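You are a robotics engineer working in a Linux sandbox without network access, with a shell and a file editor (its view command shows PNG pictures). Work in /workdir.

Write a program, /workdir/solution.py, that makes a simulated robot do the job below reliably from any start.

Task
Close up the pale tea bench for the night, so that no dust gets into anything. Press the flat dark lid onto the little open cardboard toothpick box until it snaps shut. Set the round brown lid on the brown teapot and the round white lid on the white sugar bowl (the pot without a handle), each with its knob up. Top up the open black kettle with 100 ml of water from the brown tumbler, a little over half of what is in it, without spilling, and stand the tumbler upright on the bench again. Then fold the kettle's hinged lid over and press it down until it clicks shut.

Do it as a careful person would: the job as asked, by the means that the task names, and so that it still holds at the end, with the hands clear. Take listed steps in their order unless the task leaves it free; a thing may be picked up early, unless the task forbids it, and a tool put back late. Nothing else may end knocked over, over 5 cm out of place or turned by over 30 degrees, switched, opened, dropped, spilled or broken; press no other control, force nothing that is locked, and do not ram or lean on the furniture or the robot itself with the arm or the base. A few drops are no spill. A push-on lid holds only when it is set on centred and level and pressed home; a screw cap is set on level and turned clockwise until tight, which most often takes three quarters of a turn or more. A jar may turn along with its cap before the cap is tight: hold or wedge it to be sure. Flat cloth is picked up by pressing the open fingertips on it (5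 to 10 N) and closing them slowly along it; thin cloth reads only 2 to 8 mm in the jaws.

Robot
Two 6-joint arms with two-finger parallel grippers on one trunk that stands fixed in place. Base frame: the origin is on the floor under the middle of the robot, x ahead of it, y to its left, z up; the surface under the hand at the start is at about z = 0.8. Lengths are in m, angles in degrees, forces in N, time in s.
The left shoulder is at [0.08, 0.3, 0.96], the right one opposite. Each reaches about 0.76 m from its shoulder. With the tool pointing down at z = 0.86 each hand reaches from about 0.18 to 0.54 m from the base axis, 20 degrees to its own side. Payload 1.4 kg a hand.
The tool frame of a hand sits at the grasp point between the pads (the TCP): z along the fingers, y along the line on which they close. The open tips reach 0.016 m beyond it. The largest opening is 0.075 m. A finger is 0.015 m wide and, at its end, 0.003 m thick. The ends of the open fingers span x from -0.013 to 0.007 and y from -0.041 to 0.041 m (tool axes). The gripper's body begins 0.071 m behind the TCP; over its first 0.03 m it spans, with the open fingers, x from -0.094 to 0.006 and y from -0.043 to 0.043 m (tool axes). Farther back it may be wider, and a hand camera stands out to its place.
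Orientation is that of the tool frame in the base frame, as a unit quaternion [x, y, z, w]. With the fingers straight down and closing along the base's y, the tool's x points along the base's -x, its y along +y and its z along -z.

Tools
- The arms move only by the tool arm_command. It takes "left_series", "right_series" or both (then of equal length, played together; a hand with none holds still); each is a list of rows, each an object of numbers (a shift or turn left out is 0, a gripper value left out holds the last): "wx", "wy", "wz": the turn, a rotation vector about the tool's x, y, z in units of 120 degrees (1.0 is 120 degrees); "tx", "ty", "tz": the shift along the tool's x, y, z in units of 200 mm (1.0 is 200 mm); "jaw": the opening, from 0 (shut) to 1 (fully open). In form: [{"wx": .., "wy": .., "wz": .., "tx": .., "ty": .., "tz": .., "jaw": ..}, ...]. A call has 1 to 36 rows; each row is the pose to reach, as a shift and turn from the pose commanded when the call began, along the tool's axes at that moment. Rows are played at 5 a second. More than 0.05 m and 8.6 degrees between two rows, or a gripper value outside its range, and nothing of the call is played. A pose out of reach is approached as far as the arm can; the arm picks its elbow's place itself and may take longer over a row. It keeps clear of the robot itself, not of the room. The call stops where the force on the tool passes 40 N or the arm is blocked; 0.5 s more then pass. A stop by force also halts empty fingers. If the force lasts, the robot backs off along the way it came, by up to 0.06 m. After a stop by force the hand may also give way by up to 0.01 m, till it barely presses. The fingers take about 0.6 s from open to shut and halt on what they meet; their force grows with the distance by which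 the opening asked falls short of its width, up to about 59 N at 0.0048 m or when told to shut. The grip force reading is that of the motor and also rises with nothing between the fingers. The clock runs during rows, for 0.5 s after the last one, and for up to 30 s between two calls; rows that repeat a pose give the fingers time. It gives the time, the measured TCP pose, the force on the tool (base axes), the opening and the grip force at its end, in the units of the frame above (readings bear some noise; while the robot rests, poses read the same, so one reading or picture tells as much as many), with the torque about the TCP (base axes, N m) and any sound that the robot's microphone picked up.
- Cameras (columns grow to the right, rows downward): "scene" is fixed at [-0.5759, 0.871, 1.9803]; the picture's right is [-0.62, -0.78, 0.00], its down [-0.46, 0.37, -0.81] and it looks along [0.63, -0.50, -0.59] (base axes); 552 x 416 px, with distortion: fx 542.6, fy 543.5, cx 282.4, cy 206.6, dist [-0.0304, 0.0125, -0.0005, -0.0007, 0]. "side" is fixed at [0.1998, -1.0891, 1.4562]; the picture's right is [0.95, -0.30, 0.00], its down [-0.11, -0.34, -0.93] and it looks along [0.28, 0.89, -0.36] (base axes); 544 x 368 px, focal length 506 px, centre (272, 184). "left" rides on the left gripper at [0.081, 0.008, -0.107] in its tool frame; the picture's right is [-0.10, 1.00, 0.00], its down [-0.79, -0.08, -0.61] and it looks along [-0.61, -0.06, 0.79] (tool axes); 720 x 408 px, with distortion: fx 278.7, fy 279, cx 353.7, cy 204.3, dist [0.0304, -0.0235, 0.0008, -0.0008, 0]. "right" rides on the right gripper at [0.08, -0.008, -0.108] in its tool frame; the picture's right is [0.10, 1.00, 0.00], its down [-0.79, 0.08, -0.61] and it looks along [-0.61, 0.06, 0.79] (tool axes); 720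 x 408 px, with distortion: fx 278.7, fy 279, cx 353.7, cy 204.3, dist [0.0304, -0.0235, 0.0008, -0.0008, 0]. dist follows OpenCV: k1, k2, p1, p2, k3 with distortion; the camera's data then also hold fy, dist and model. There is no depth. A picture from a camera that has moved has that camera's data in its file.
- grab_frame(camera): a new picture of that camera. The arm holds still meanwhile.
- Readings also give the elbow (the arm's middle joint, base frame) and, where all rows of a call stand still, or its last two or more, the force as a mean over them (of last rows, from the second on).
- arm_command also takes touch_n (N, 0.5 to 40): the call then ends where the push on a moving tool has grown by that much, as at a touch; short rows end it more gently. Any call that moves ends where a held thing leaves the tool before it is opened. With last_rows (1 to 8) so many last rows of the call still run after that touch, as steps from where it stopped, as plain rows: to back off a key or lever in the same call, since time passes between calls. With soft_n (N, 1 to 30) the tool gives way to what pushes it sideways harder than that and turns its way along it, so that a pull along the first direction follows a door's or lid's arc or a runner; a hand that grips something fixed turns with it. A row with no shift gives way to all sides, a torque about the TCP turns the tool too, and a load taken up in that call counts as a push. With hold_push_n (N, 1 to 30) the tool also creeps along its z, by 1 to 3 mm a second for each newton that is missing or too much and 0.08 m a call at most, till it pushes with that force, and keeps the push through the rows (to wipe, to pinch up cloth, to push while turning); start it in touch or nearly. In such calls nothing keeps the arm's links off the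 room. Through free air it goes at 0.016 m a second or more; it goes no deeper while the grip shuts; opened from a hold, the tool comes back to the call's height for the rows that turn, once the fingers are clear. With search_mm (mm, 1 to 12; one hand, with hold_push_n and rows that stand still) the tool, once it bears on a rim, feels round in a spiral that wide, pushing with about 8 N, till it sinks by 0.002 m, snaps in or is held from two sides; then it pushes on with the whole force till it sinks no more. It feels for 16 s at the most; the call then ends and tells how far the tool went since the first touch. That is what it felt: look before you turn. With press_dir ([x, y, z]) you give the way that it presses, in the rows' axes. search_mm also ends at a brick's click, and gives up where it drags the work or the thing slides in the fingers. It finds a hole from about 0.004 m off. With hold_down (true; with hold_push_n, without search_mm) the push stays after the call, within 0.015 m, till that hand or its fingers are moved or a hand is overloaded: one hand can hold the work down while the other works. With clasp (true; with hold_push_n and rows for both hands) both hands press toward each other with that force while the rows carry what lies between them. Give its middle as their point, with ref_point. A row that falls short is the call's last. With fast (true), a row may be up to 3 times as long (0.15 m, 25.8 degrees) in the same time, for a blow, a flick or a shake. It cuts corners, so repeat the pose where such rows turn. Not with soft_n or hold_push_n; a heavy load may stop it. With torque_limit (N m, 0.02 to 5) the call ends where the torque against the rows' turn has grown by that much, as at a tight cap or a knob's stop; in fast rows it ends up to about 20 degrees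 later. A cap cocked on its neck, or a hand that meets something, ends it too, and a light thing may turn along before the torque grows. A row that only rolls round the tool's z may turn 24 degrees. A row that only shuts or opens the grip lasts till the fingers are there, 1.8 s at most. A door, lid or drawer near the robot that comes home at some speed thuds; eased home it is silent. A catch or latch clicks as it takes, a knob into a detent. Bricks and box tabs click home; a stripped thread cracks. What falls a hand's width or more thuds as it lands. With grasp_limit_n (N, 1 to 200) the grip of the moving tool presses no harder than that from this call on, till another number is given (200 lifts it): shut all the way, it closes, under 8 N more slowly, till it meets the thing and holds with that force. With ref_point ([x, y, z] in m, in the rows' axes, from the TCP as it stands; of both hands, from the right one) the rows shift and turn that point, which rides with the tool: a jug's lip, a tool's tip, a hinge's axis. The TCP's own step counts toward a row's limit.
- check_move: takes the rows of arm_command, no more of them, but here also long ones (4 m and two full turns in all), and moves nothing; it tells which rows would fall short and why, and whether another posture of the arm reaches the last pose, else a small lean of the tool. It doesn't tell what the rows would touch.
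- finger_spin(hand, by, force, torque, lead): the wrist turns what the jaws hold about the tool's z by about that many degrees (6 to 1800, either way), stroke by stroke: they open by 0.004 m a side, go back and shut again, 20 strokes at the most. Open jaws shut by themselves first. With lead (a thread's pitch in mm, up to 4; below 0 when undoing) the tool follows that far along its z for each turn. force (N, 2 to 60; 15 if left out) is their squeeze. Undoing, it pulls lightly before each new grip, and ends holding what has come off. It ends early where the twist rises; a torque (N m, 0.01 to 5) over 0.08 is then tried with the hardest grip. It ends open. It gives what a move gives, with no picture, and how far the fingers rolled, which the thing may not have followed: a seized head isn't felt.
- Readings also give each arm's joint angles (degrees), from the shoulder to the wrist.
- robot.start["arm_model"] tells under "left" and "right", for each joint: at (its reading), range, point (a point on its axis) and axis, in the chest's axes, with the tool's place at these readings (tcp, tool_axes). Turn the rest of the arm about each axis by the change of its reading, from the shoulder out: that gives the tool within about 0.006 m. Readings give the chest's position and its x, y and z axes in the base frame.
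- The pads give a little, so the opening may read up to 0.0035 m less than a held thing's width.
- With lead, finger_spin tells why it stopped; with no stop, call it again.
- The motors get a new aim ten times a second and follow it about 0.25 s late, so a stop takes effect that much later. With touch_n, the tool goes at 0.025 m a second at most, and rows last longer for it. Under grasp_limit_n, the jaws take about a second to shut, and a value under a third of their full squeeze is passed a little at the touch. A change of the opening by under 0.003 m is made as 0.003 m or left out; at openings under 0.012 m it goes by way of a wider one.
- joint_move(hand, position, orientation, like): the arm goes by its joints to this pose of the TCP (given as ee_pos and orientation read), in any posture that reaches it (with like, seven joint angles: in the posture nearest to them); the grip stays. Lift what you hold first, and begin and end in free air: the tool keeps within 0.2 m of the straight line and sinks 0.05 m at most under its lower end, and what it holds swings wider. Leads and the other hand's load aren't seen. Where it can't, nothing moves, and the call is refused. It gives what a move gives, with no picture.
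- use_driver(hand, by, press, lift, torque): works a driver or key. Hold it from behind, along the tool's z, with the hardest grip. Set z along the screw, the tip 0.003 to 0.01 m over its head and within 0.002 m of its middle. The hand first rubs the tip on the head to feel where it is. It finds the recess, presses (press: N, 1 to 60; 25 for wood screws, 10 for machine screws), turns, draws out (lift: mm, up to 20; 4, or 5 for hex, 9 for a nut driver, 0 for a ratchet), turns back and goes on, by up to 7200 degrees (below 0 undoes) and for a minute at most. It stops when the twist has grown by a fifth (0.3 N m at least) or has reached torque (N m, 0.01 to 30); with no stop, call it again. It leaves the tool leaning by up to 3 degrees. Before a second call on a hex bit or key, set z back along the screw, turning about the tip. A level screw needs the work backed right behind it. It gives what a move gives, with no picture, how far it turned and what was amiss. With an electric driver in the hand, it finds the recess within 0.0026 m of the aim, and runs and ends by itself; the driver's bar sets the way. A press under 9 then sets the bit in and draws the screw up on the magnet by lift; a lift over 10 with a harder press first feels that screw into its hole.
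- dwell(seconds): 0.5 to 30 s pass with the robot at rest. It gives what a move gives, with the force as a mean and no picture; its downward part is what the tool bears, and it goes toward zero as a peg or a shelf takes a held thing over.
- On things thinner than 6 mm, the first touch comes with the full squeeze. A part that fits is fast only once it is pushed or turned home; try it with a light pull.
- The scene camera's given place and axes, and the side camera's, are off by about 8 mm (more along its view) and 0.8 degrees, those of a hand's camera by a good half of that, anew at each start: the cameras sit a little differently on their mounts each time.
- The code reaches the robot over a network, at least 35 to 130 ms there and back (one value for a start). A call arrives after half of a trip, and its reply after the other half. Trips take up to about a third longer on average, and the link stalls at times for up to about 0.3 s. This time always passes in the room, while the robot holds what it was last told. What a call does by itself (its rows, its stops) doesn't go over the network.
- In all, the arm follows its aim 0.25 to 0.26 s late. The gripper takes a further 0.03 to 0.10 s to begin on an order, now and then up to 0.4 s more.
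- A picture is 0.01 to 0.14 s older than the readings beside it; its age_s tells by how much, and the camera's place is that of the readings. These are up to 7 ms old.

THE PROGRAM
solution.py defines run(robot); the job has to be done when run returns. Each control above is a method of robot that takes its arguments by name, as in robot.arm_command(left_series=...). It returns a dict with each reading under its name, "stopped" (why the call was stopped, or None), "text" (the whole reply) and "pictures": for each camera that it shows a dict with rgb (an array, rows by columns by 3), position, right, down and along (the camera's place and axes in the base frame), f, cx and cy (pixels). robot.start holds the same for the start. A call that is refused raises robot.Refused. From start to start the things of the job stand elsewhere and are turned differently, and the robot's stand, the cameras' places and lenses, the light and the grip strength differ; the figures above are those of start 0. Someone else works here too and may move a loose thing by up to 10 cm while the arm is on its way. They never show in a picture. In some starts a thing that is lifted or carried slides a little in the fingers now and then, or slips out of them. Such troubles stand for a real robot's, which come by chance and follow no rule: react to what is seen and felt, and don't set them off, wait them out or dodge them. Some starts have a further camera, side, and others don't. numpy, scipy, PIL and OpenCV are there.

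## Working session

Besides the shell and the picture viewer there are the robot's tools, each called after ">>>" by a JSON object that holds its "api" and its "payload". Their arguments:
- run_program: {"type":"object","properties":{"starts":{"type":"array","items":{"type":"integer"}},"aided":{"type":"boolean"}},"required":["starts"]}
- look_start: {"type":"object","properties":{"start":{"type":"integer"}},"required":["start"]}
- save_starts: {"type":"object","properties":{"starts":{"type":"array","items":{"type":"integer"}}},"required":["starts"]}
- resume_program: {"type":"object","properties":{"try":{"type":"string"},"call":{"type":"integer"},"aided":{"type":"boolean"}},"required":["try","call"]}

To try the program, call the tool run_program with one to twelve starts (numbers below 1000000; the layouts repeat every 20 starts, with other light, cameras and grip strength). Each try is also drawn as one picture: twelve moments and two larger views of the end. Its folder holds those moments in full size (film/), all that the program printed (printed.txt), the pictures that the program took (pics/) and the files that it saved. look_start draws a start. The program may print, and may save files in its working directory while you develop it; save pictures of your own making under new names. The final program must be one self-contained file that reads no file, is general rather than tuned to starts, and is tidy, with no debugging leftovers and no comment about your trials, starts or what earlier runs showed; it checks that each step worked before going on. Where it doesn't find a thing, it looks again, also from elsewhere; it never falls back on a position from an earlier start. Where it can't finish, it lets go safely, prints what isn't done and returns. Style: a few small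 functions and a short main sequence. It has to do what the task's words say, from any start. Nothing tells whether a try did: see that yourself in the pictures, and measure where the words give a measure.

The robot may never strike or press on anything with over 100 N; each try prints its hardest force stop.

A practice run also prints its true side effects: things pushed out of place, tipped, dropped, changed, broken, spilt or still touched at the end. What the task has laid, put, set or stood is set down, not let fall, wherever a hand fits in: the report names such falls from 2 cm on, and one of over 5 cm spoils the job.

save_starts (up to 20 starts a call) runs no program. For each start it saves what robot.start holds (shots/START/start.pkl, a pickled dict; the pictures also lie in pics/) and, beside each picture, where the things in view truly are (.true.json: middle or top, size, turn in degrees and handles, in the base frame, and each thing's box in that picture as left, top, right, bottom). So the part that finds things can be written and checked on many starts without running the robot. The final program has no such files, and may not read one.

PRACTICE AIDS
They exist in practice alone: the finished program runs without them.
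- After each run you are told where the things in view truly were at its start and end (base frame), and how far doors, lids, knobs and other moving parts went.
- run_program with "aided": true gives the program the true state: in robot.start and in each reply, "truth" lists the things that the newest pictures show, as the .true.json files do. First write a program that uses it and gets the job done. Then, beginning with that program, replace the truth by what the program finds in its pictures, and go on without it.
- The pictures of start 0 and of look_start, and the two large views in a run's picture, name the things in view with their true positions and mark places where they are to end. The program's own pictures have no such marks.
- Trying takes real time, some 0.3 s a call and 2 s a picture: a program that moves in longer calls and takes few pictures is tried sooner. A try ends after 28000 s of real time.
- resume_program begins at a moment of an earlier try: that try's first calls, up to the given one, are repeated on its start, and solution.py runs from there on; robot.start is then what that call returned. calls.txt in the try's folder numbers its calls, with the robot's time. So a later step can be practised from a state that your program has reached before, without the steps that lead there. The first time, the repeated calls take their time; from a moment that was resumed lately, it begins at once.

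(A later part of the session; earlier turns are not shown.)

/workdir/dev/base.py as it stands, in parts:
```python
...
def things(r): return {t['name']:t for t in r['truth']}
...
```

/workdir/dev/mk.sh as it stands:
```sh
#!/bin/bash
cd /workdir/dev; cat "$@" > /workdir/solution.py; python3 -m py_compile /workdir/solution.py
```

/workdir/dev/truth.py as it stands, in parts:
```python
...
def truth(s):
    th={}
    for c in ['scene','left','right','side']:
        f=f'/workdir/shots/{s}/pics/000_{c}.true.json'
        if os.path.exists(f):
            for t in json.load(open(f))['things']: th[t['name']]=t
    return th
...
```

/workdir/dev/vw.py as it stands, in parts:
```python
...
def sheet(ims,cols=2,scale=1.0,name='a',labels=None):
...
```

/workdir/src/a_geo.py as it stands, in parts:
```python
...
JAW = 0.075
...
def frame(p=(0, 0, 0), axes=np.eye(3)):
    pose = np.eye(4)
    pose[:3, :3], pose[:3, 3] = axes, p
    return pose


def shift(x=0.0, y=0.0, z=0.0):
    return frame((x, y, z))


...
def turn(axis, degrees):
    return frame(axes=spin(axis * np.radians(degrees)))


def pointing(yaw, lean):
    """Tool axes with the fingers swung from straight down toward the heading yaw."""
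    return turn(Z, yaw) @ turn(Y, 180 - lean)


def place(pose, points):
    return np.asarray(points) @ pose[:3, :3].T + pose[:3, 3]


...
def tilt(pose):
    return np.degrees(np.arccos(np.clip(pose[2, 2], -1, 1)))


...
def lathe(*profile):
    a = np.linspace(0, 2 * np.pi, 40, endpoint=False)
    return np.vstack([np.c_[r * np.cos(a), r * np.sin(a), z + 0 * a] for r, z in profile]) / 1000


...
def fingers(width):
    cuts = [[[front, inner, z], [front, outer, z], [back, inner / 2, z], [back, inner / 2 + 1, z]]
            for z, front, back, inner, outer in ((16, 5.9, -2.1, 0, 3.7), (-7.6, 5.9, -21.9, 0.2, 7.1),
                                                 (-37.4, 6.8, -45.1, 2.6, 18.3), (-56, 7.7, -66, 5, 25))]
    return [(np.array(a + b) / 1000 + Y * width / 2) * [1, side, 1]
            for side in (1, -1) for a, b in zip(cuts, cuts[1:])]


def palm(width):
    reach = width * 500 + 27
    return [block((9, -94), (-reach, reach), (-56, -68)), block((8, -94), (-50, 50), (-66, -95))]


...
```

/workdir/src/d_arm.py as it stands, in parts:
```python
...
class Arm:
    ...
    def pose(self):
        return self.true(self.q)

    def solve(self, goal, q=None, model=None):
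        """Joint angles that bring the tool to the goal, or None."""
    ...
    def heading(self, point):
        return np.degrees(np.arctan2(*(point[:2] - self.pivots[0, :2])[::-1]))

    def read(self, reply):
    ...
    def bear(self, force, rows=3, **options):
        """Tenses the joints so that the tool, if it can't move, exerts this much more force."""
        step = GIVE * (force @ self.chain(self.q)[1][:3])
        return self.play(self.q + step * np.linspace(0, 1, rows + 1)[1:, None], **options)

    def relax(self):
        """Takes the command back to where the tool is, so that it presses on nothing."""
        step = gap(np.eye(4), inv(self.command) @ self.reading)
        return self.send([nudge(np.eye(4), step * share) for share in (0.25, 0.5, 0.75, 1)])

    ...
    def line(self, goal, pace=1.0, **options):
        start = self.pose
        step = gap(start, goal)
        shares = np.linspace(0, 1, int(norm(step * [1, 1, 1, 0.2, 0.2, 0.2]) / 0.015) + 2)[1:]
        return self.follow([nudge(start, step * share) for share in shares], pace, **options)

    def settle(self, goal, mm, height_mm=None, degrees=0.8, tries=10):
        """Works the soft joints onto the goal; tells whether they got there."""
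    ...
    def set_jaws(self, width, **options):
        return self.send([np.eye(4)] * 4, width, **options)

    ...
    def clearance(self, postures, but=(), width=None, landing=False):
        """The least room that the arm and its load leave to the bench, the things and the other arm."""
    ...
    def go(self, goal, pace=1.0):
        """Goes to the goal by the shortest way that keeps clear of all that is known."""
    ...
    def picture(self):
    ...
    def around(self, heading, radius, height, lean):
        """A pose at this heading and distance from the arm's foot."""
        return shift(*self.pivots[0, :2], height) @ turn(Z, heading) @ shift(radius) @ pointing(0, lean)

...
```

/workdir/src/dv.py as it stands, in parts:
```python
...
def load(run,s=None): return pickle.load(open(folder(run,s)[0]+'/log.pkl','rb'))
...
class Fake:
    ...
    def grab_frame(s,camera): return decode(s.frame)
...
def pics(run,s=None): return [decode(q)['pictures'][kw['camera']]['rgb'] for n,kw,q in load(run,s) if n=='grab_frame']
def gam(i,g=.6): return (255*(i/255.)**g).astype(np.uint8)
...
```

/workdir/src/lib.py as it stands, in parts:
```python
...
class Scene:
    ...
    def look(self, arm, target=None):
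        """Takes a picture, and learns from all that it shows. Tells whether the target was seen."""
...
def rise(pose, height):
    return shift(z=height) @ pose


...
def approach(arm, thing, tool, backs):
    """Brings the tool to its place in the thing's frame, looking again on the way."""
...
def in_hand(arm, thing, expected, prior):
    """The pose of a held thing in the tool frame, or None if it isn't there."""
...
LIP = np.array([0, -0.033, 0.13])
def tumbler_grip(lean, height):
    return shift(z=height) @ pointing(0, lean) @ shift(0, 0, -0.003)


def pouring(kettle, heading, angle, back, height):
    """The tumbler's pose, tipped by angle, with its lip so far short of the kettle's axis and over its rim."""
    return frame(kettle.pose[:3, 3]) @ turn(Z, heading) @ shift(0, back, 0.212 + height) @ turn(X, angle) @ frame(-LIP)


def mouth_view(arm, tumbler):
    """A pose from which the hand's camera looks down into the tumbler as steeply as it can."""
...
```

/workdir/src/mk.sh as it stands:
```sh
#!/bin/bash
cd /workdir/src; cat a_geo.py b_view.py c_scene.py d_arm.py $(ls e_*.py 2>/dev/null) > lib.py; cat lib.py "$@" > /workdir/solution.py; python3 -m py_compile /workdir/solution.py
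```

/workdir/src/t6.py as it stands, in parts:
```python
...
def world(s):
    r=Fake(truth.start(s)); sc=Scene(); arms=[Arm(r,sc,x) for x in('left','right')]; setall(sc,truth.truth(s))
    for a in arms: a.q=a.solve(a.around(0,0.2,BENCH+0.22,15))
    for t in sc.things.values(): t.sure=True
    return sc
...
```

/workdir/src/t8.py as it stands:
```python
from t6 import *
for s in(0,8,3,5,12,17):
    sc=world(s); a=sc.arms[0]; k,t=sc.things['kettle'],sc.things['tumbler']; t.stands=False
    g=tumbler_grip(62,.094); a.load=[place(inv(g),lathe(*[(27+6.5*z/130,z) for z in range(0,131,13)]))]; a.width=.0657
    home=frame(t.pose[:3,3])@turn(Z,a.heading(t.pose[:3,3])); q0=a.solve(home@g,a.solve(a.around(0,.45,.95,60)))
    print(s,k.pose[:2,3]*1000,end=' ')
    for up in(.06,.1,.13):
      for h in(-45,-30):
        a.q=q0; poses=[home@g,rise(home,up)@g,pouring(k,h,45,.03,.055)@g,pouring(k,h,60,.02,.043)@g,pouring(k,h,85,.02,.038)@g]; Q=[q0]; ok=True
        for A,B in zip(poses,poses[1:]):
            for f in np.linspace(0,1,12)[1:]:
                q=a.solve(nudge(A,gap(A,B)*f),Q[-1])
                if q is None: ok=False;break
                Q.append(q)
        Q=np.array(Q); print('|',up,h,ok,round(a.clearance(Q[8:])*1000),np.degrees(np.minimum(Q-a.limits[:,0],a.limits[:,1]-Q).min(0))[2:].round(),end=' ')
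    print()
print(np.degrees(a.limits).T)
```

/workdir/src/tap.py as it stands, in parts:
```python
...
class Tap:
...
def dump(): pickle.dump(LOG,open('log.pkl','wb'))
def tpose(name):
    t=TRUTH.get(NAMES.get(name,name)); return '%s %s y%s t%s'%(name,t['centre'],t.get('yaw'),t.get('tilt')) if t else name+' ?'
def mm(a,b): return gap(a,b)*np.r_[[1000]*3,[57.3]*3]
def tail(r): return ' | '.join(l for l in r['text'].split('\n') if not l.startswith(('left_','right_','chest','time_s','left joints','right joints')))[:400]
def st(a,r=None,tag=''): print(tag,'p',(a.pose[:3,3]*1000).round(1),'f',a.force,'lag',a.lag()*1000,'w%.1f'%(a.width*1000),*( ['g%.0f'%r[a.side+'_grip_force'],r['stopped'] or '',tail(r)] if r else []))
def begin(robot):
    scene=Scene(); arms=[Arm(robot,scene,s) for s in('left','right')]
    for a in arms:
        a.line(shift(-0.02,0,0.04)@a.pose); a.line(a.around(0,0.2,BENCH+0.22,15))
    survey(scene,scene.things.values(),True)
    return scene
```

```bash
cd /workdir/src; sed -i 's/for up in(.06,.1,.13)/for up in(.16,.19,.22)/; s/for h in(-45,-30)/for h in(-45,)/; s/round(a.clearance(Q\[8:\])\*1000)/[round(a.clearance(Q[i:i+11])*1000) for i in(11,22,33)]/' t8.py; python3 t8.py
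```

```text
0 [590. 168.] | 0.16 -45 True [14, 17, 15] [45. 49. 71. 32.] | 0.19 -45 True [19, 17, 15] [45. 49. 71. 32.] | 0.22 -45 True [20, 17, 15] [45. 49. 71. 32.] 
8 [540. 168.] | 0.16 -45 True [14, 17, 15] [33. 46. 71. 32.] | 0.19 -45 True [19, 17, 15] [33. 46. 71. 32.] | 0.22 -45 True [20, 17, 15] [33. 46. 71. 32.] 
3 [690.  68.] | 0.16 -45 True [14, 17, 15] [27. 65. 79. 33.] | 0.19 -45 True [19, 17, 15] [27. 65. 79. 33.] | 0.22 -45 True [20, 17, 15] [27. 57. 79. 33.] 
5 [640. 118.] | 0.16 -45 True [14, 17, 15] [57. 55. 75. 32.] | 0.19 -45 True [19, 17, 15] [57. 55. 75. 32.] | 0.22 -45 True [20, 17, 15] [57. 55. 75. 32.] 
12 [540. 218.] | 0.16 -45 True [15, 17, 15] [34. 46. 64. 32.] | 0.19 -45 True [20, 17, 15] [34. 46. 64. 32.] | 0.22 -45 True [20, 17, 15] [34. 46. 64. 32.] 
17 [690. 168.] | 0.16 -45 True [14, 17, 15] [43. 60. 69. 32.] | 0.19 -45 True [19, 17, 15] [43. 60. 69. 32.] | 0.22 -45 True [20, 17, 15] [43. 58. 69. 32.] 
[[-148.  -88.    2.  -88.    2. -118.]
 [ 173.  118.  175.   88.  178.  118.]]
```

```bash
cd /workdir/src; cat > x4.py <<'E'
def run(robot):
    robot=Tap(robot)
    try:
        scene=begin(robot); arm,R=scene.arms; cup,kettle=scene.things['tumbler'],scene.things['kettle']
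        R.go(R.around(38,0.40,1.0,45)); scene.look(R)
        pv=mouth_view(arm,cup); arm.go(pv); print(scene.look(arm,cup))
        home=frame(cup.pose[:3,3])@turn(Z,arm.heading(cup.pose[:3,3])); grip=inv(cup.pose)@home@tumbler_grip(62,.094)
        approach(arm,cup,grip,(0.09,0.055))
        goal=cup.pose@grip; arm.line(goal,0.5); n=robot.n; arm.settle(goal,1.5,3); arm.picture()
        r=arm.set_jaws(0,grasp_limit_n=50); home=frame(cup.pose[:3,3])@turn(Z,arm.heading(cup.pose[:3,3]))
        held=inv(arm.pose)@home; cup.stands=cup.loose=False; p0=arm.pose
        arm.bear(Z*5.5); print('bear',mm(p0,arm.pose),tpose('tumbler'))
        r=arm.line(rise(p0,0.02),.5); print('lift',mm(p0,arm.pose),arm.force); prior=np.diag((np.array([3,1,3,1,4,1])/[1000,1000,1000,57,57,57])**2)
        h2=in_hand(arm,cup,held,prior); print('held',None if h2 is None else mm(held,h2),tpose('tumbler'))
        arm.load=[place(held,p) for p in cup.parts]
        P=lambda a,b,h:pouring(kettle,-45,a,b,h)@inv(held)
        up=rise(home,.19)@inv(held); arm.line(up,.6)
        r=arm.line(P(45,.03,.055),.5); print('n',robot.n)
        for a in(52,56,59,62,65,68,71,74,77):
            g=P(a,.02,np.interp(a,[45,60,70],[.055,.043,.038])); arm.line(g,.3); r=robot.dwell(seconds=2); arm.read(r); arm.picture(); R.picture(); robot.grab_frame(camera='scene')
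            print(a,'%.1f'%tilt(arm.pose@held),TRUTH['smoked tumbler'].get('tilt'),arm.force,arm.heard,tail(r)); arm.heard=''
        print('n',robot.n)
        for w in (P(45,.03,.055),up): arm.line(w,.5)
        arm.line(rise(home,.012)@inv(held),.6); arm.settle(rise(home,.01)@inv(held),2,4)
        for h in(.003,-.002): r=arm.line(rise(home,h)@inv(held),.4); st(arm,r,h)
        arm.relax(); st(arm,None,'rel'); arm.set_jaws(JAW); st(arm,None,'open'); arm.load=[]; cup.stands=cup.loose=True
        arm.line(arm.pose@shift(z=-.09),.6); scene.look(arm,cup); arm.go(pv); scene.look(arm,cup); R.picture(); print('n',robot.n)
    finally: dump()
E
./mk.sh tap.py x4.py; ls /workdir/runs
```

```text
002_start0
003_start6
004_start17
005_start17
006_start0
006_start10
006_start2
006_start3
006_start4
006_start5
006_start6
006_start7
006_start8
006_start9
007_start2
008_start2
009_start2
010_start2
```

>>> {"api": "run_program", "payload": {"starts": [5], "aided": true}}

```text
start 5: the program ran to its end; ended at 132 s after 94 calls; force stops 0; side effects: spilled 8 ml or g; something was spilt; picture: runs/011_start5/film.png
truly, at the start (base frame, m): empty toothpick box middle [0.421, 0.052, 0.81], turned 134.0 degrees; teapot lid middle [0.4, -0.205, 0.816], turned -101.0 degrees; brown teapot middle [0.587, -0.277, 0.847], turned -155.0 degrees; sugar bowl lid middle [0.416, -0.056, 0.818], turned -46.0 degrees; sugar bowl middle [0.58, -0.07, 0.832], turned 90.0 degrees; smoked tumbler middle [0.58, 0.28, 0.865], turned 90.0 degrees; kettle middle [0.64, 0.087, 0.914], turned -90.0 degrees; kettle lid middle [0.641, 0.065, 1.072], turned to 82.0 degrees (shut 0.0, open 82.0); white guest towel middle [0.474, 0.34, 0.812], its own corners [[0.528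, 0.278, 0.803], [0.531, 0.283, 0.809], [0.553, 0.297, 0.807], [0.529, 0.276, 0.819]], 29% lying open; toothpick box lid middle [0.43, 0.18, 0.804], turned 90.0 degrees; blue teacup middle [0.5, -0.55, 0.836], turned -140.0 degrees; kettle switch middle [0.543, 0.063, 0.838], turned to 0.0 degrees (shut 0.0, open 14.0); towel warmer switch middle [0.588, 0.54, 0.834], turned to -7.0 degrees (shut -7.0, open 7.0); kettle base middle [0.64, 0.118, 0.811], turned -90.0 degrees; tea tray middle [0.54, -0.64, 0.825], turned 90.0 degrees; teaspoon middle [0.61, -0.65, 0.816], turned 95.0 degrees
truly, at the end (base frame, m): empty toothpick box middle [0.421, 0.052, 0.81], turned 134.0 degrees; teapot lid middle [0.4, -0.205, 0.816], turned -101.0 degrees; brown teapot middle [0.587, -0.277, 0.847], turned -155.0 degrees; sugar bowl lid middle [0.416, -0.056, 0.818], turned -46.0 degrees; sugar bowl middle [0.58, -0.07, 0.832], turned 90.0 degrees; smoked tumbler middle [0.582, 0.277, 0.865], turned 90.0 degrees; kettle middle [0.64, 0.087, 0.914], turned -90.0 degrees; tea bench top [0.58, -0.15, 0.8], turned 90.0 degrees; kettle lid middle [0.641, 0.065, 1.072], turned to 81.8 degrees (shut 0.0, open 82.0); white guest towel middle [0.474, 0.34, 0.812], its own corners [[0.528, 0.278, 0.803], [0.531, 0.283, 0.809], [0.553, 0.297, 0.807], [0.529, 0.276, 0.819]], 29% lying open; towel warmer switch middle [0.588, 0.54, 0.834], turned to -7.0 degrees (shut -7.0, open 7.0); kettle switch middle [0.543, 0.063, 0.838], turned to 0.0 degrees (shut 0.0, open 14.0); kettle base cord middle [0.836, 0.244, 0.827]; kettle base middle [0.64, 0.118, 0.811], turned -90.0 degrees; kettle base plug middle [0.928, 0.27, 0.97], turned -90.0 degrees; towel warmer plug middle [0.928, 0.41,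 0.97], turned -90.0 degrees
truly, parts that move: kettle lid turns from 0 (shut) to 82 (open) degrees: 82 at the start, 81.8 to 82 on the way, 81.8 at the end; kettle switch turns from 0 (shut) to 14 (open) degrees: 0 at the start, 0 to 0 on the way, 0 at the end; towel warmer switch turns from -7 (shut) to 7 (open) degrees: -7 at the start, -7 to -7 on the way, -7 at the end; dial turns from 0 (shut) to 355 (open) degrees: 0 at the start, 0 to 0 on the way, 0 at the end; towel warmer door turns from 0 (shut) to 110 (open) degrees: 0 at the start, 0 to 0 on the way, 0 at the end
False
bear [ 1.9  0.   2.6 -0.1 -0.2 -0.2] tumbler [0.582, 0.278, 0.867] y90.0 t0
lift [-0.8 -1.2 16.  -0.1  0.2 -0.2] [-1.2 -0.1 -6.3]
held [-0.1 -0.2  0.2 -0.   0.3  0.1] tumbler [0.579, 0.278, 0.88] y90.0 t1
n 36
52 51.3 52 [ 5.4 -1.7 -2.1]  
56 55.6 56 [ 6.3 -1.  -1.6]  
59 59.2 60 [ 6.7 -1.4 -1.8]  
62 62.2 62 [ 6.9 -1.5 -2.3]  
65 64.9 65 [ 6.7 -0.9 -1.7]  
68 68.7 69 [ 4.8 -0.5 -1.4]  
71 71.4 72 [ 3.6 -1.5 -1.5]  
74 74.3 75 [ 1.9 -0.7 -1.3]  
77 77.8 78 [ 2.7 -0.7 -1.3]  
n 81
0.003 p [585.6 277.7 901.1] f [ 0.6 -0.7 -0.1] lag [6.1 0.3 7.4] w65.0 g53  
-0.002 p [585.6 277.6 897.1] f [0.9 0.7 2.2] lag [5.  0.7 4.7] w65.0 g52  
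rel p [585.4 278.1 896.9] f [ 2.  -0.5 -0.4] lag [ 0.2 -0.4  0.2] w65.0
open p [585.4 277.8 896.9] f [ 0.8  0.3 -0.2] lag [ 0.2 -0.1  0.2] w74.9
n 94
```

```bash
cd /workdir/src; cat /workdir/dev/vw.py | head -30; python3 - <<'E'
from dv import *
P=pics(11); print(len(P),[p.shape for p in P[:3]])
L=load(11); cams=[kw['camera'] for n,kw,q in L if n=='grab_frame']; print(cams)
i0=cams.index('scene')-2
sheet([gam(P[i0+3*k]) for k in range(9)],3) 
E
cp /workdir/view/a.png /workdir/view/b.png; python3 - <<'E'
import sys; sys.path.insert(0,'/workdir/src')
from dv import *
P=pics(11); L=load(11); cams=[kw['camera'] for n,kw,q in L if n=='grab_frame']
i0=cams.index('scene')-2
sheet([gam(P[i0+3*k+1]) for k in range(9)],3) 
E
```

```text
import pickle,cv2,numpy as np,glob,sys
def load(run):
    d=sorted(glob.glob(f'/workdir/runs/{int(run):03d}_*'))[0]
    return pickle.load(open(d+'/log.pkl','rb'))
def pics(run): return [(e[1],e[2],e[3]['pictures'][e[1]],e[3].get('truth')) for e in load(run) if e[0]=='pic']
def sheet(ims,cols=2,scale=1.0,name='a',labels=None):
    h=max(i.shape[0] for i in ims); w=max(i.shape[1] for i in ims); out=[]
    for k,i in enumerate(ims):
        if i.ndim==2: i=np.dstack([i]*3)
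        c=np.zeros((h,w,3),np.uint8); c[:i.shape[0],:i.shape[1]]=i
        c=cv2.resize(c,None,fx=scale,fy=scale,interpolation=cv2.INTER_CUBIC if scale>1 else cv2.INTER_AREA)
        cv2.putText(c,str(labels[k] if labels else k),(4,16),0,0.5,(0,255,255),1); out.append(c)
    while len(out)%cols: out.append(out[0]*0)
    cv2.imwrite(f'/workdir/view/{name}.png',np.vstack([np.hstack(out[i:i+cols]) for i in range(0,len(out),cols)])[...,::-1])
def plot(series,w=300,h=240,xl=None,yl=None,title=''):
    im=np.full((h,w,3),255,np.uint8); allp=np.vstack([np.c_[x,y] for x,y in series]); xl=xl or (allp[:,0].min(),allp[:,0].max()); yl=yl or (allp[:,1].min(),allp[:,1].max())
    f=lambda x,y:np.c_[(np.array(x)-xl[0])/(xl[1]-xl[0]+1e-9)*(w-10)+5,h-5-(np.array(y)-yl[0])/(yl[1]-yl[0]+1e-9)*(h-10)].round().astype(np.int32)
    cv2.polylines(im,[f(xl,[0,0]),f([0,0],yl)],False,(200,200,200))
    for (x,y),c in zip(series,[(0,0,200),(200,0,0),(0,150,0),(150,0,150),(0,0,0),(200,130,0)]*5):
        P=f(x,y); cv2.polylines(im,[P],False,c,1,cv2.LINE_AA)
        for p in P: cv2.circle(im,tuple(map(int,p)),1,c,-1)
    cv2.putText(im,'%s x%.3g..%.3g y%.3g..%.3g'%(title,*xl,*yl),(4,h-4),0,.38,(0,0,0)); return im
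def lastrun():
    import os; return int(sorted(os.listdir('/workdir/runs'))[-1][:3])
42 [(408, 720, 3), (408, 720, 3), (408, 720, 3)]
['left', 'right', 'left', 'right', 'left', 'right', 'right', 'left', 'left', 'left', 'left', 'left', 'left', 'right', 'scene', 'left', 'right', 'scene', 'left', 'right', 'scene', 'left', 'right', 'scene', 'left', 'right', 'scene', 'left', 'right', 'scene', 'left', 'right', 'scene', 'left', 'right', 'scene', 'left', 'right', 'scene', 'left', 'left', 'right']
```

View /workdir/view/b.png

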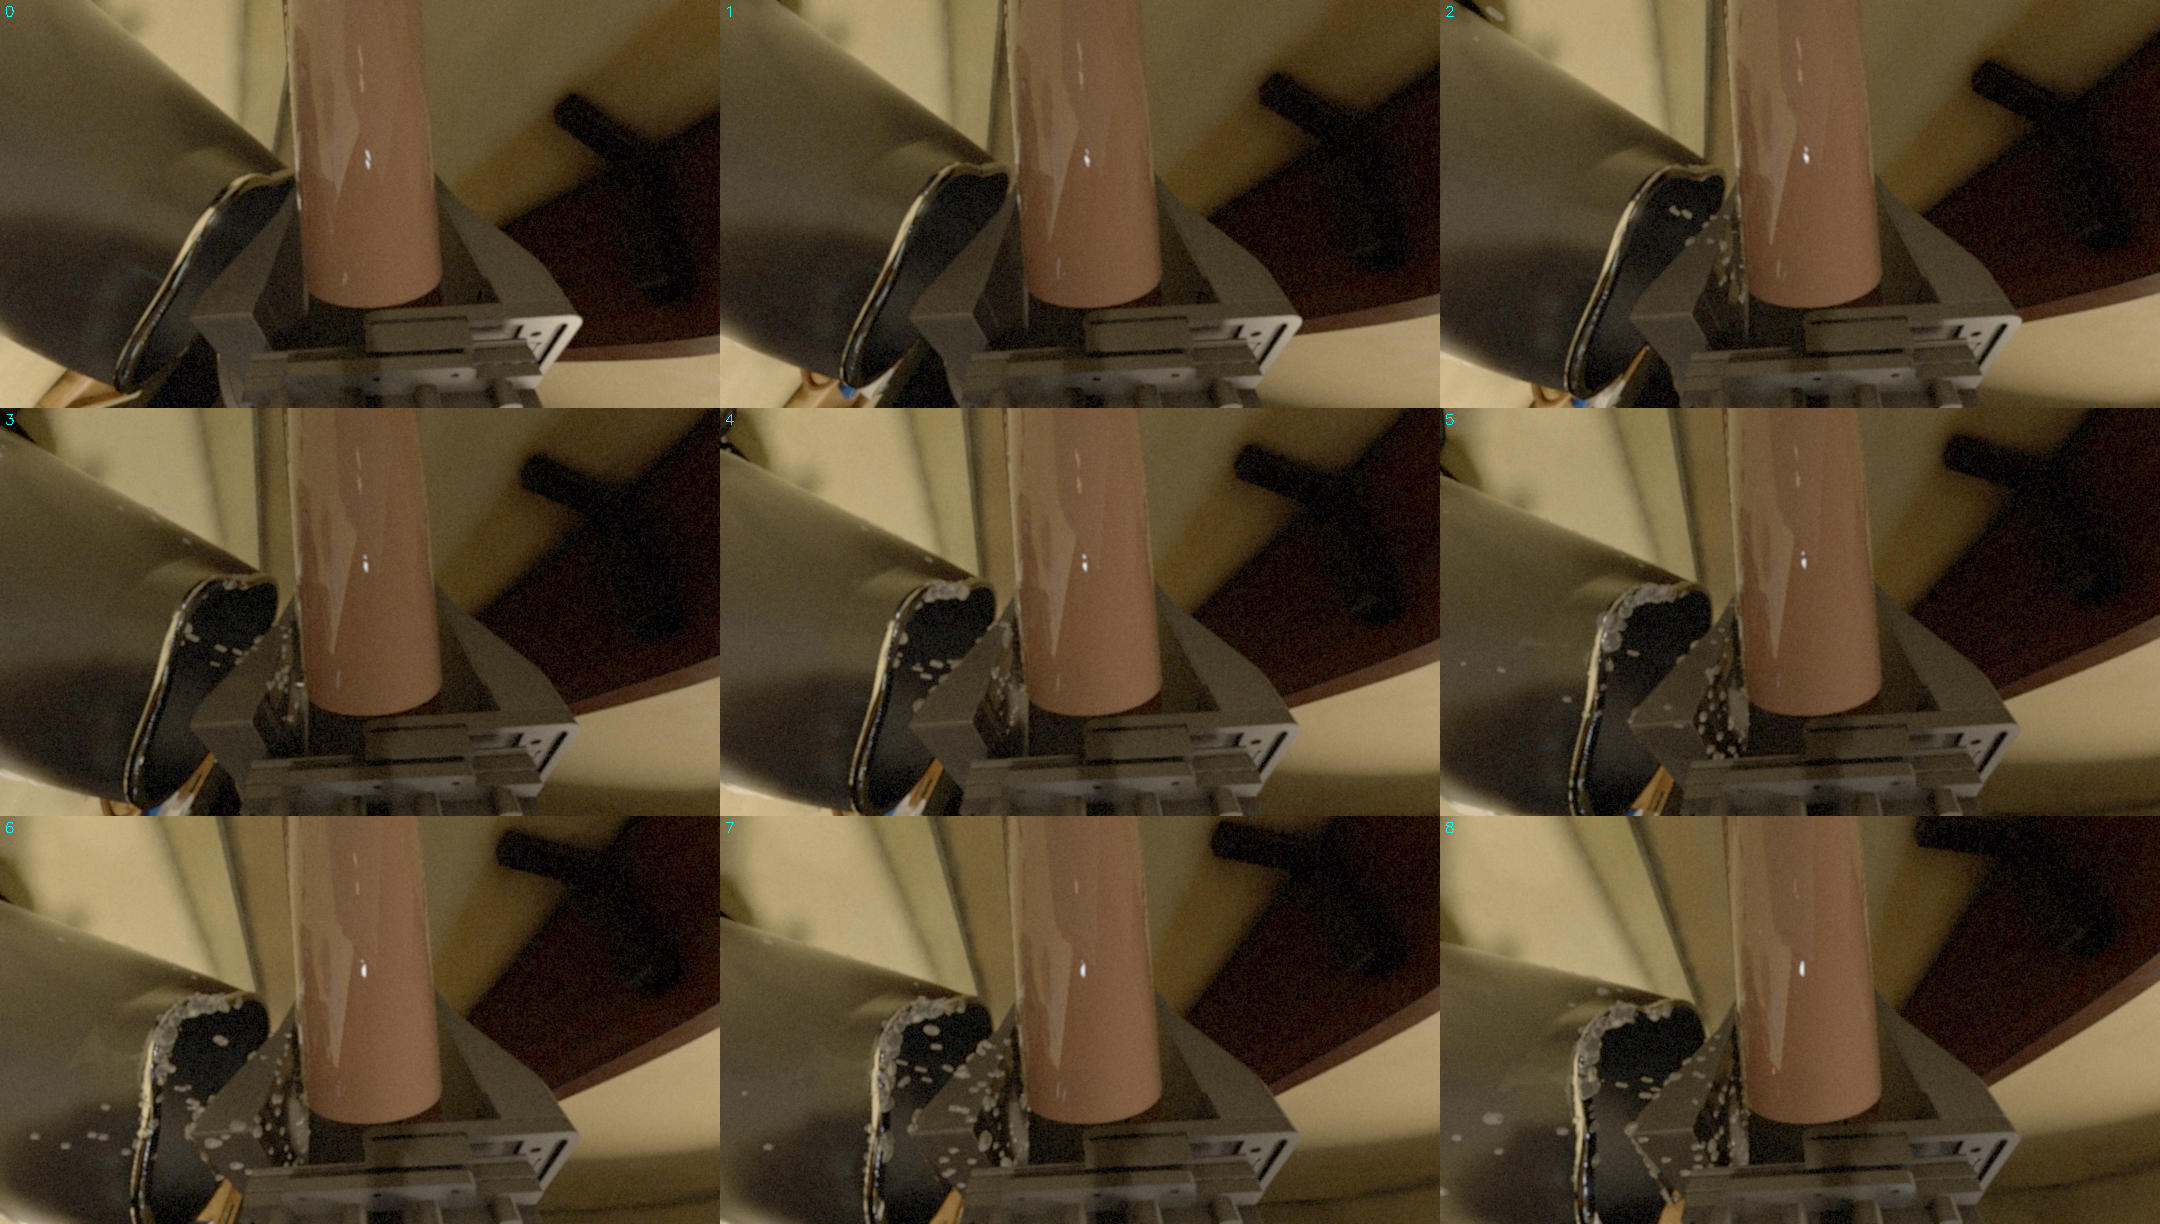

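View /workdir/view/a.png

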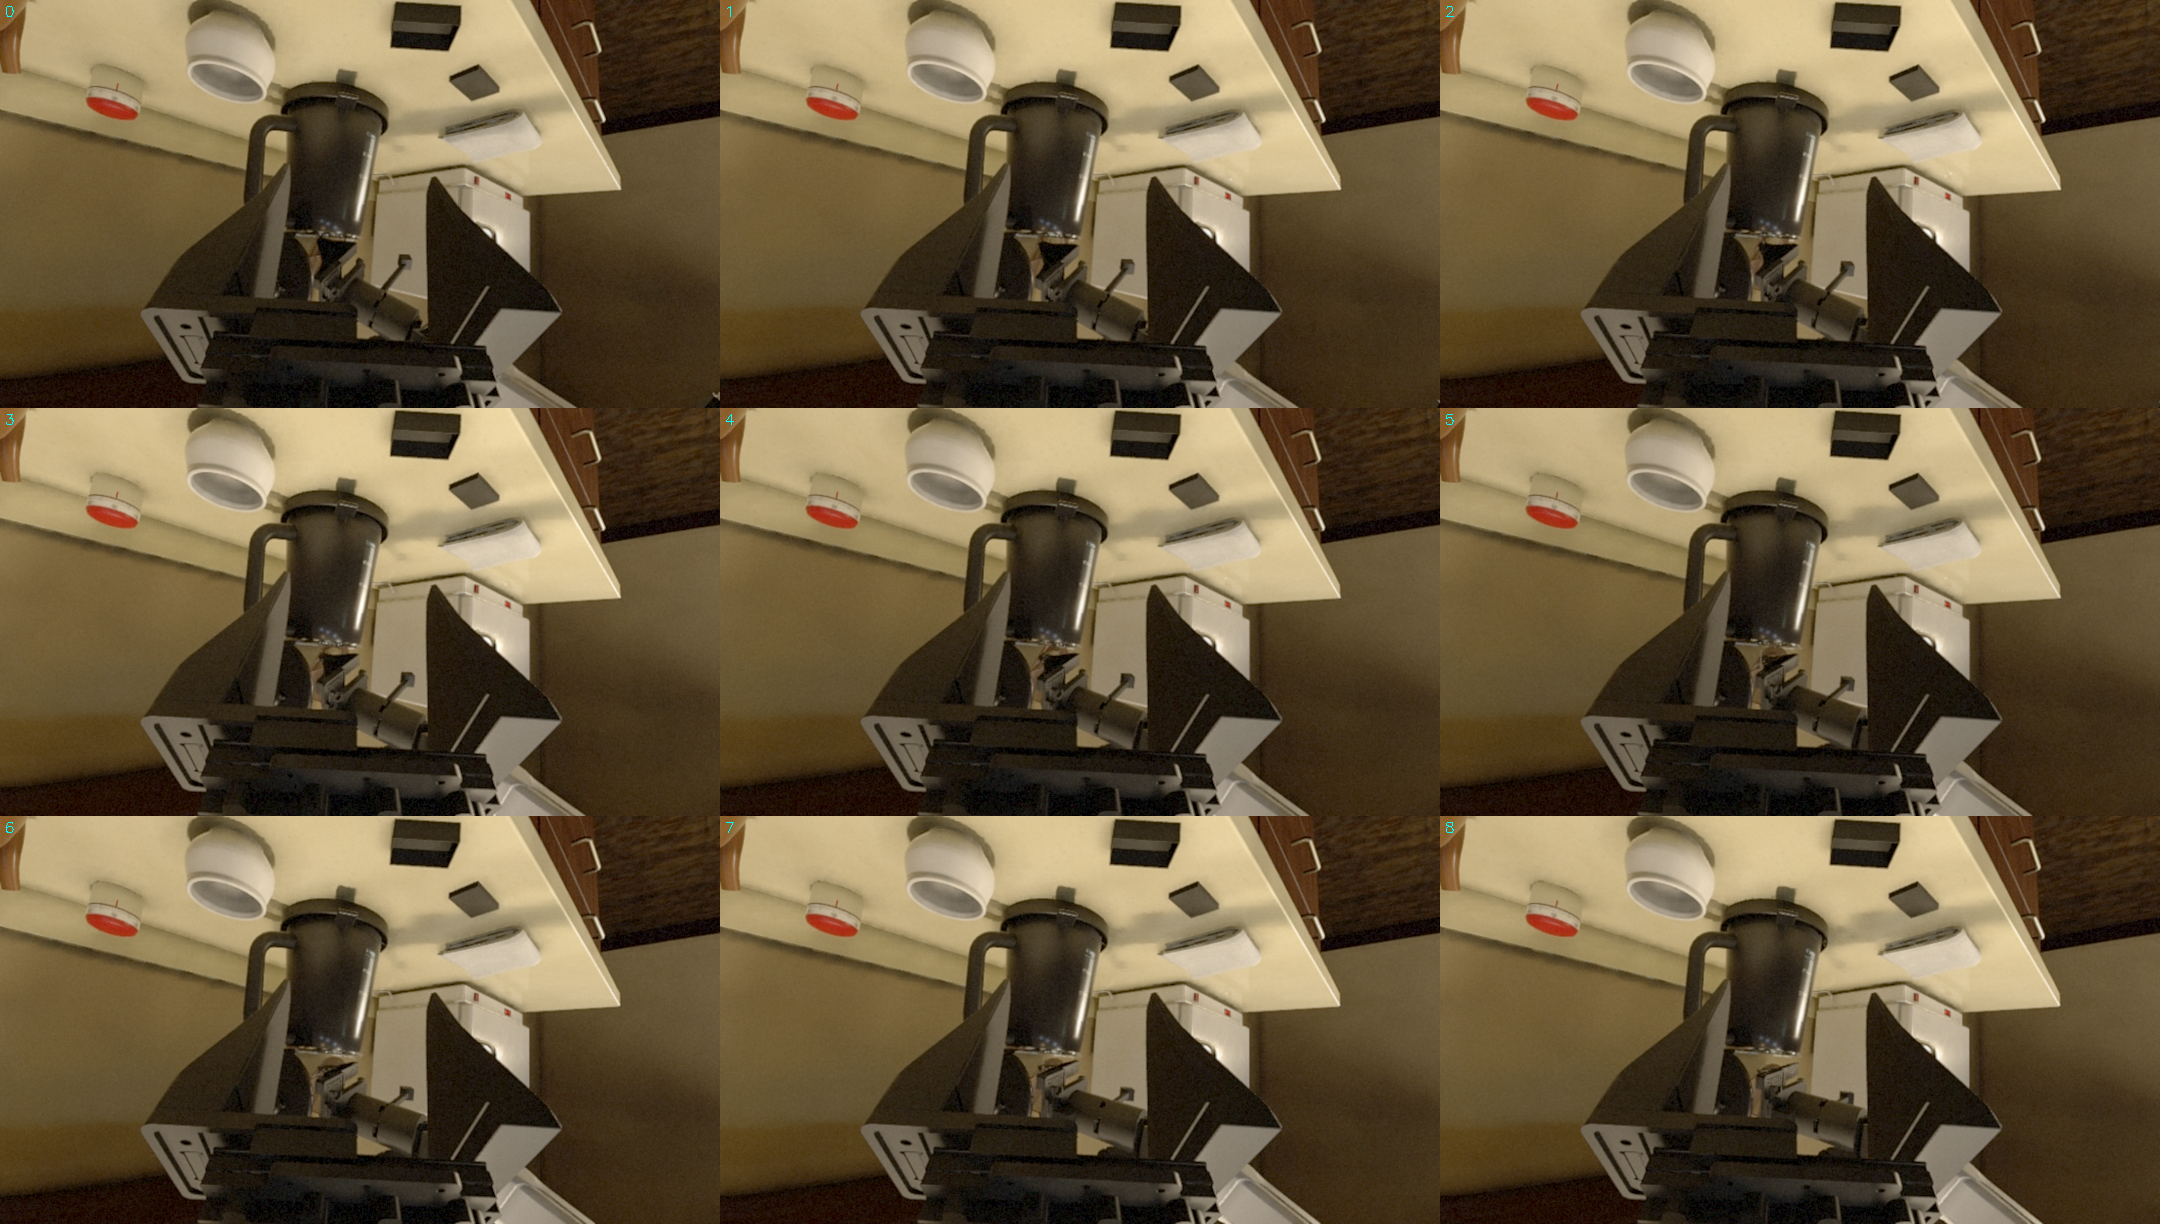

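```bash
cd /workdir/src; python3 - <<'E'
from dv import *
P=pics(11); L=load(11); cams=[kw['camera'] for n,kw,q in L if n=='grab_frame']
i0=cams.index('scene')-2
A=[gam(P[i0+3*k][120:400,100:380],.5) for k in(2,3,7)]
B=[gam(P[i][:,:360] if 0 else P[i],.6) for i in(7,40)]
sheet(A,3,2,'b'); sheet(B,2,1)
E
```

```text
(no output)
```

View /workdir/view/b.png

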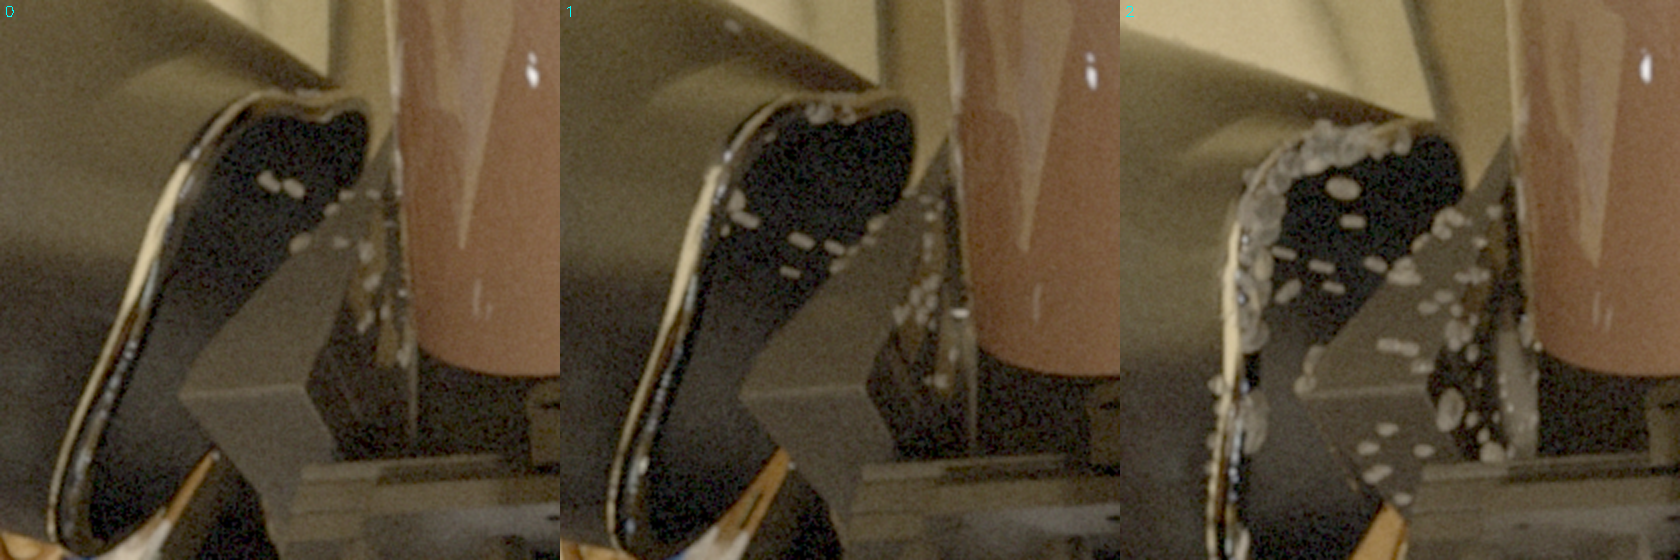

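View /workdir/view/a.png

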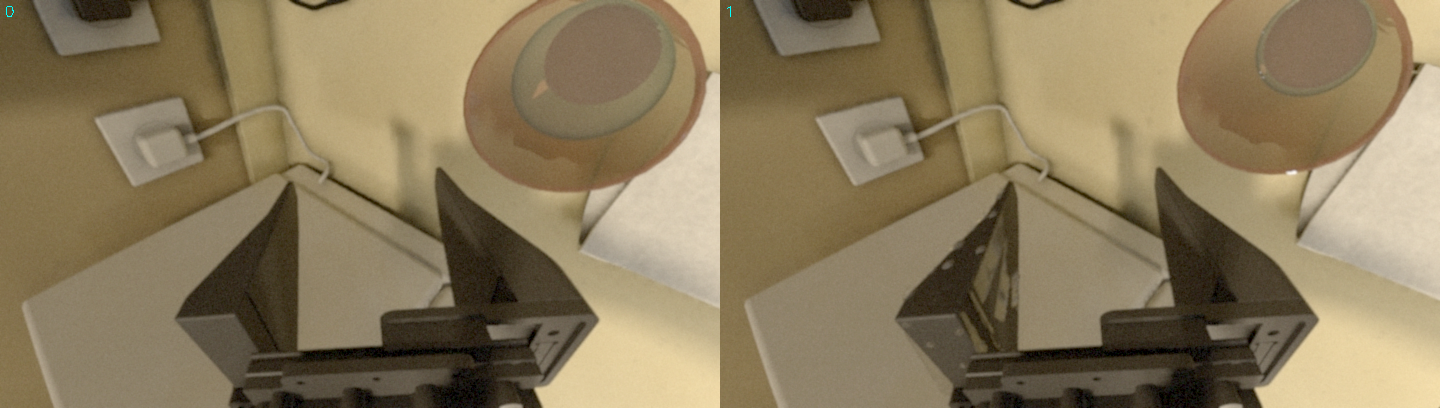

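```bash
cd /workdir/src
cat > t8.py <<'E'
from t6 import *
def fgap(g,phi,ang):
    "distance from the falling stream and from the wall's lowest line to the fingers"
    T=turn(X,ang)@frame(-LIP)@turn(Z,-phi)
    pts=np.vstack([np.c_[np.zeros(20),-np.linspace(0,.0,20),-np.linspace(0,.08,20)]])
    wall=place(turn(X,ang)@frame(-LIP),np.linspace(LIP,[0,-.028,0],60))
    o=[]
    for P in(pts,wall):
        P=place(inv(T@g),P); o.append(min((P@h[:,:3].T+h[:,3]).max(1).min() for h in [ConvexHull(p).equations for p in fingers(.0657)+palm(.0657)]))
    return np.array(o)*1000
if __name__=='__main__':
  for lean,off in((62,.003),(62,.009),(70,.009)):
    g=shift(z=.094)@pointing(0,lean)@shift(0,0,-off)
    print(lean,off,[(phi,fgap(g,phi,58).round().tolist()) for phi in(0,15,25,35,45,60)])
  for s in(3,12,17,8):
    sc=world(s); a=sc.arms[0]; k,t=sc.things['kettle'],sc.things['tumbler']; t.stands=False; print(s,k.pose[:2,3]*1000,a.heading(k.pose[:3,3]))
    for lean in(62,70):
      g=shift(z=.094)@pointing(0,lean)@shift(0,0,-.006); a.load=[place(inv(g),lathe(*[(27+6.5*z/130,z) for z in range(0,131,13)]))]; a.width=.064
      for phi in(25,35,45,60):
        o=[]
        for h in(-45,-30,-15,0,15,30,45,60):
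            res=[]
            for ang in(50,78):
              r='--'
              for H in np.arange(.01,.08,.01):
                q=a.solve(pouring(k,h,ang,.015,H)@turn(Z,-phi)@g,a.solve(a.around(-15,.55,1.05,60)))
                if q is not None and a.clearance([q])>.01: r='%2.0f'%(H*1000); break
              res.append(r)
            o.append('%d:%s/%s'%(h,*res)+('(%3.0f)'%np.degrees(np.minimum(q-a.limits[:,0],a.limits[:,1]-q))[2] if q is not None else '     '))
        print(lean,phi,' '.join(o))
E
python3 t8.py
```

```text
62 0.003 [(0, [3.0, 0.0]), (15, [11.0, 2.0]), (25, [16.0, 4.0]), (35, [21.0, 7.0]), (45, [25.0, 11.0]), (60, [30.0, 17.0])]
62 0.009 [(0, [7.0, 1.0]), (15, [15.0, 2.0]), (25, [20.0, 6.0]), (35, [25.0, 10.0]), (45, [29.0, 14.0]), (60, [34.0, 19.0])]
70 0.009 [(0, [10.0, 1.0]), (15, [18.0, 2.0]), (25, [24.0, 6.0]), (35, [28.0, 10.0]), (45, [32.0, 14.0]), (60, [36.0, 18.0])]
3 [690.  68.] -20.22738852507703
62 25 -45:--/30( 33) -30:--/--      -15:--/--      0:--/--      15:--/--      30:--/--      45:--/--      60:--/--     
62 35 -45:--/--      -30:--/--      -15:--/--      0:--/--      15:--/--      30:--/--      45:--/--      60:--/--     
62 45 -45:--/--      -30:--/--      -15:--/--      0:--/--      15:--/--      30:--/--      45:--/--      60:--/--     
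62 60 -45:--/--      -30:--/--      -15:--/--      0:--/--      15:--/--      30:--/--      45:--/--      60:--/--     
70 25 -45:--/30( 35) -30:--/30( 39) -15:--/--      0:--/--      15:--/--      30:--/--      45:--/--      60:--/--     
70 35 -45:--/--      -30:--/--      -15:--/--      0:--/--      15:--/--      30:--/--      45:--/--      60:--/--     
70 45 -45:--/--      -30:--/--      -15:--/--      0:--/--      15:--/--      30:--/--      45:--/--      60:--/--     
70 60 -45:--/--      -30:--/--      -15:--/--      0:--/--      15:--/--      30:--/--      45:--/--      60:--/--     
12 [540. 218.] -9.715653455674166
62 25 -45:50/30( 68) -30:50/80( 77) -15:50/--( 80) 0:70/--( 85) 15:80/--( 71) 30:--/--( 39) 45:--/--      60:--/--     
62 35 -45:50/50( 83) -30:50/80( 84) -15:60/80( 81) 0:70/--( 72) 15:70/--( 56) 30:80/--      45:--/--      60:--/--     
62 45 -45:40/50( 78) -30:40/70( 73) -15:60/80( 66) 0:60/--( 56) 15:60/--( 34) 30:70/--      45:80/--      60:--/--     
62 60 -45:--/50( 55) -30:--/60( 50) -15:50/70( 36) 0:40/--      15:60/--      30:60/--      45:60/--      60:--/--     
70 25 -45:50/30( 70) -30:50/30( 66) -15:50/80( 77) 0:60/--( 81) 15:70/--( 82) 30:80/--( 62) 45:--/--      60:--/--     
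70 35 -45:50/20( 79) -30:50/40( 80) -15:60/70( 86) 0:60/80( 79) 15:60/--( 68) 30:70/--( 47) 45:80/--      60:--/--     
70 45 -45:40/20( 81) -30:40/40( 80) -15:60/60( 74) 0:50/70( 66) 15:50/80( 51) 30:60/--      45:70/--      60:--/--     
70 60 -45:--/--      -30:--/40( 53) -15:50/50( 48) 0:40/60( 35) 15:60/--      30:50/--      45:50/--      60:--/--     
17 [690. 168.] -11.831820190292373
62 25 -45:--/30( 51) -30:--/80( 32) -15:--/--      0:--/--      15:--/--      30:--/--      45:--/--      60:--/--     
62 35 -45:--/--      -30:--/--      -15:--/--      0:--/--      15:--/--      30:--/--      45:--/--      60:--/--     
62 45 -45:--/--      -30:--/--      -15:--/--      0:--/--      15:--/--      30:--/--      45:--/--      60:--/--     
62 60 -45:--/--      -30:--/--      -15:--/--      0:--/--      15:--/--      30:--/--      45:--/--      60:--/--     
70 25 -45:--/30( 49) -30:--/30( 56) -15:50/80( 36) 0:60/--      15:70/--      30:--/--      45:--/--      60:--/--     
70 35 -45:--/--      -30:--/40( 15) -15:--/--      0:--/--      15:--/--      30:--/--      45:--/--      60:--/--     
70 45 -45:--/--      -30:--/--      -15:--/--      0:--/--      15:--/--      30:--/--      45:--/--      60:--/--     
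70 60 -45:--/--      -30:--/--      -15:--/--      0:--/--      15:--/--      30:--/--      45:--/--      60:--/--     
8 [540. 168.] -15.390402396797525
62 25 -45:50/30( 70) -30:50/80( 81) -15:50/--( 85) 0:70/--( 78) 15:80/--( 58) 30:--/--      45:--/--      60:--/--     
62 35 -45:50/50( 85) -30:50/80( 80) -15:60/80( 75) 0:70/--( 64) 15:70/--( 39) 30:80/--      45:--/--      60:--/--     
62 45 -45:40/50( 75) -30:40/70( 68) -15:60/80( 59) 0:60/--( 44) 15:60/--      30:70/--      45:--/--      60:--/--     
62 60 -45:--/50( 50) -30:--/60( 42) -15:50/--      0:40/--      15:60/--      30:60/--      45:--/--      60:--/--     
70 25 -45:50/30( 71) -30:50/30( 68) -15:50/80( 80) 0:60/--( 86) 15:70/--( 73) 30:80/--( 44) 45:--/--      60:--/--     
70 35 -45:50/20( 80) -30:50/40( 82) -15:60/70( 82) 0:60/80( 72) 15:60/--( 58) 30:70/--      45:80/--      60:--/--     
70 45 -45:40/20( 80) -30:40/40( 77) -15:60/60( 70) 0:50/70( 59) 15:50/80( 36) 30:60/--      45:70/--      60:--/--     
70 60 -45:--/40( 45) -30:--/40( 48) -15:50/50( 40) 0:40/--      15:60/--      30:50/--      45:50/--      60:--/--     
```

```bash
cd /workdir/src; python3 - <<'E'
from t6 import *
for s in(5,0,3): print([t for n,t in truth.truth(s).items() if 'towel' in n and 'warmer' not in n] if isinstance(truth.truth(s),dict) else [t for t in truth.truth(s) if 'guest' in t['name']])
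P=pics(11); L=load(11); cams=[kw['camera'] for n,kw,q in L if n=='grab_frame']; i0=cams.index('scene')-2
sheet([gam(P[i0+1][200:380,280:480],.5),cv2.resize(gam(P[4],.6),None,fx=1/3*1.3,fy=1/3*1.3)],2,3.5)
E
```

```text
[{'name': 'white guest towel', 'centre': [0.474, 0.34, 0.812], 'corners': [[0.415, 0.401, 0.816], [0.406, 0.278, 0.812], [0.553, 0.297, 0.807], [0.532, 0.404, 0.822]], 'top_z': 0.833, 'own_corners': [[0.528, 0.278, 0.803], [0.531, 0.283, 0.809], [0.553, 0.297, 0.807], [0.529, 0.276, 0.819]], 'lies_open': 0.29, 'box': [167, 273, 231, 305]}]
[{'name': 'white guest towel', 'centre': [0.424, 0.39, 0.812], 'corners': [[0.365, 0.451, 0.816], [0.356, 0.328, 0.812], [0.503, 0.347, 0.807], [0.482, 0.454, 0.822]], 'top_z': 0.833, 'own_corners': [[0.478, 0.328, 0.803], [0.481, 0.333, 0.809], [0.503, 0.347, 0.807], [0.479, 0.326, 0.819]], 'lies_open': 0.29, 'box': [175, 192, 224, 219]}]
[{'name': 'white guest towel', 'centre': [0.524, 0.29, 0.812], 'corners': [[0.465, 0.351, 0.816], [0.456, 0.228, 0.812], [0.603, 0.247, 0.807], [0.582, 0.354, 0.822]], 'top_z': 0.833, 'own_corners': [[0.578, 0.228, 0.803], [0.581, 0.233, 0.809], [0.603, 0.247, 0.807], [0.579, 0.226, 0.819]], 'lies_open': 0.29, 'box': [261, 198, 307, 218]}, {'name': 'towel chest top drawer', 'centre': [0.615, 0.56, 0.646], 'handles': [[0.41, 0.56, 0.687]], 'moves': 'slides', 'axis': [-1.0, 0.0, 0.0], 'now': 0.0, 'shut_open': [0.0, 0.37]}]
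```

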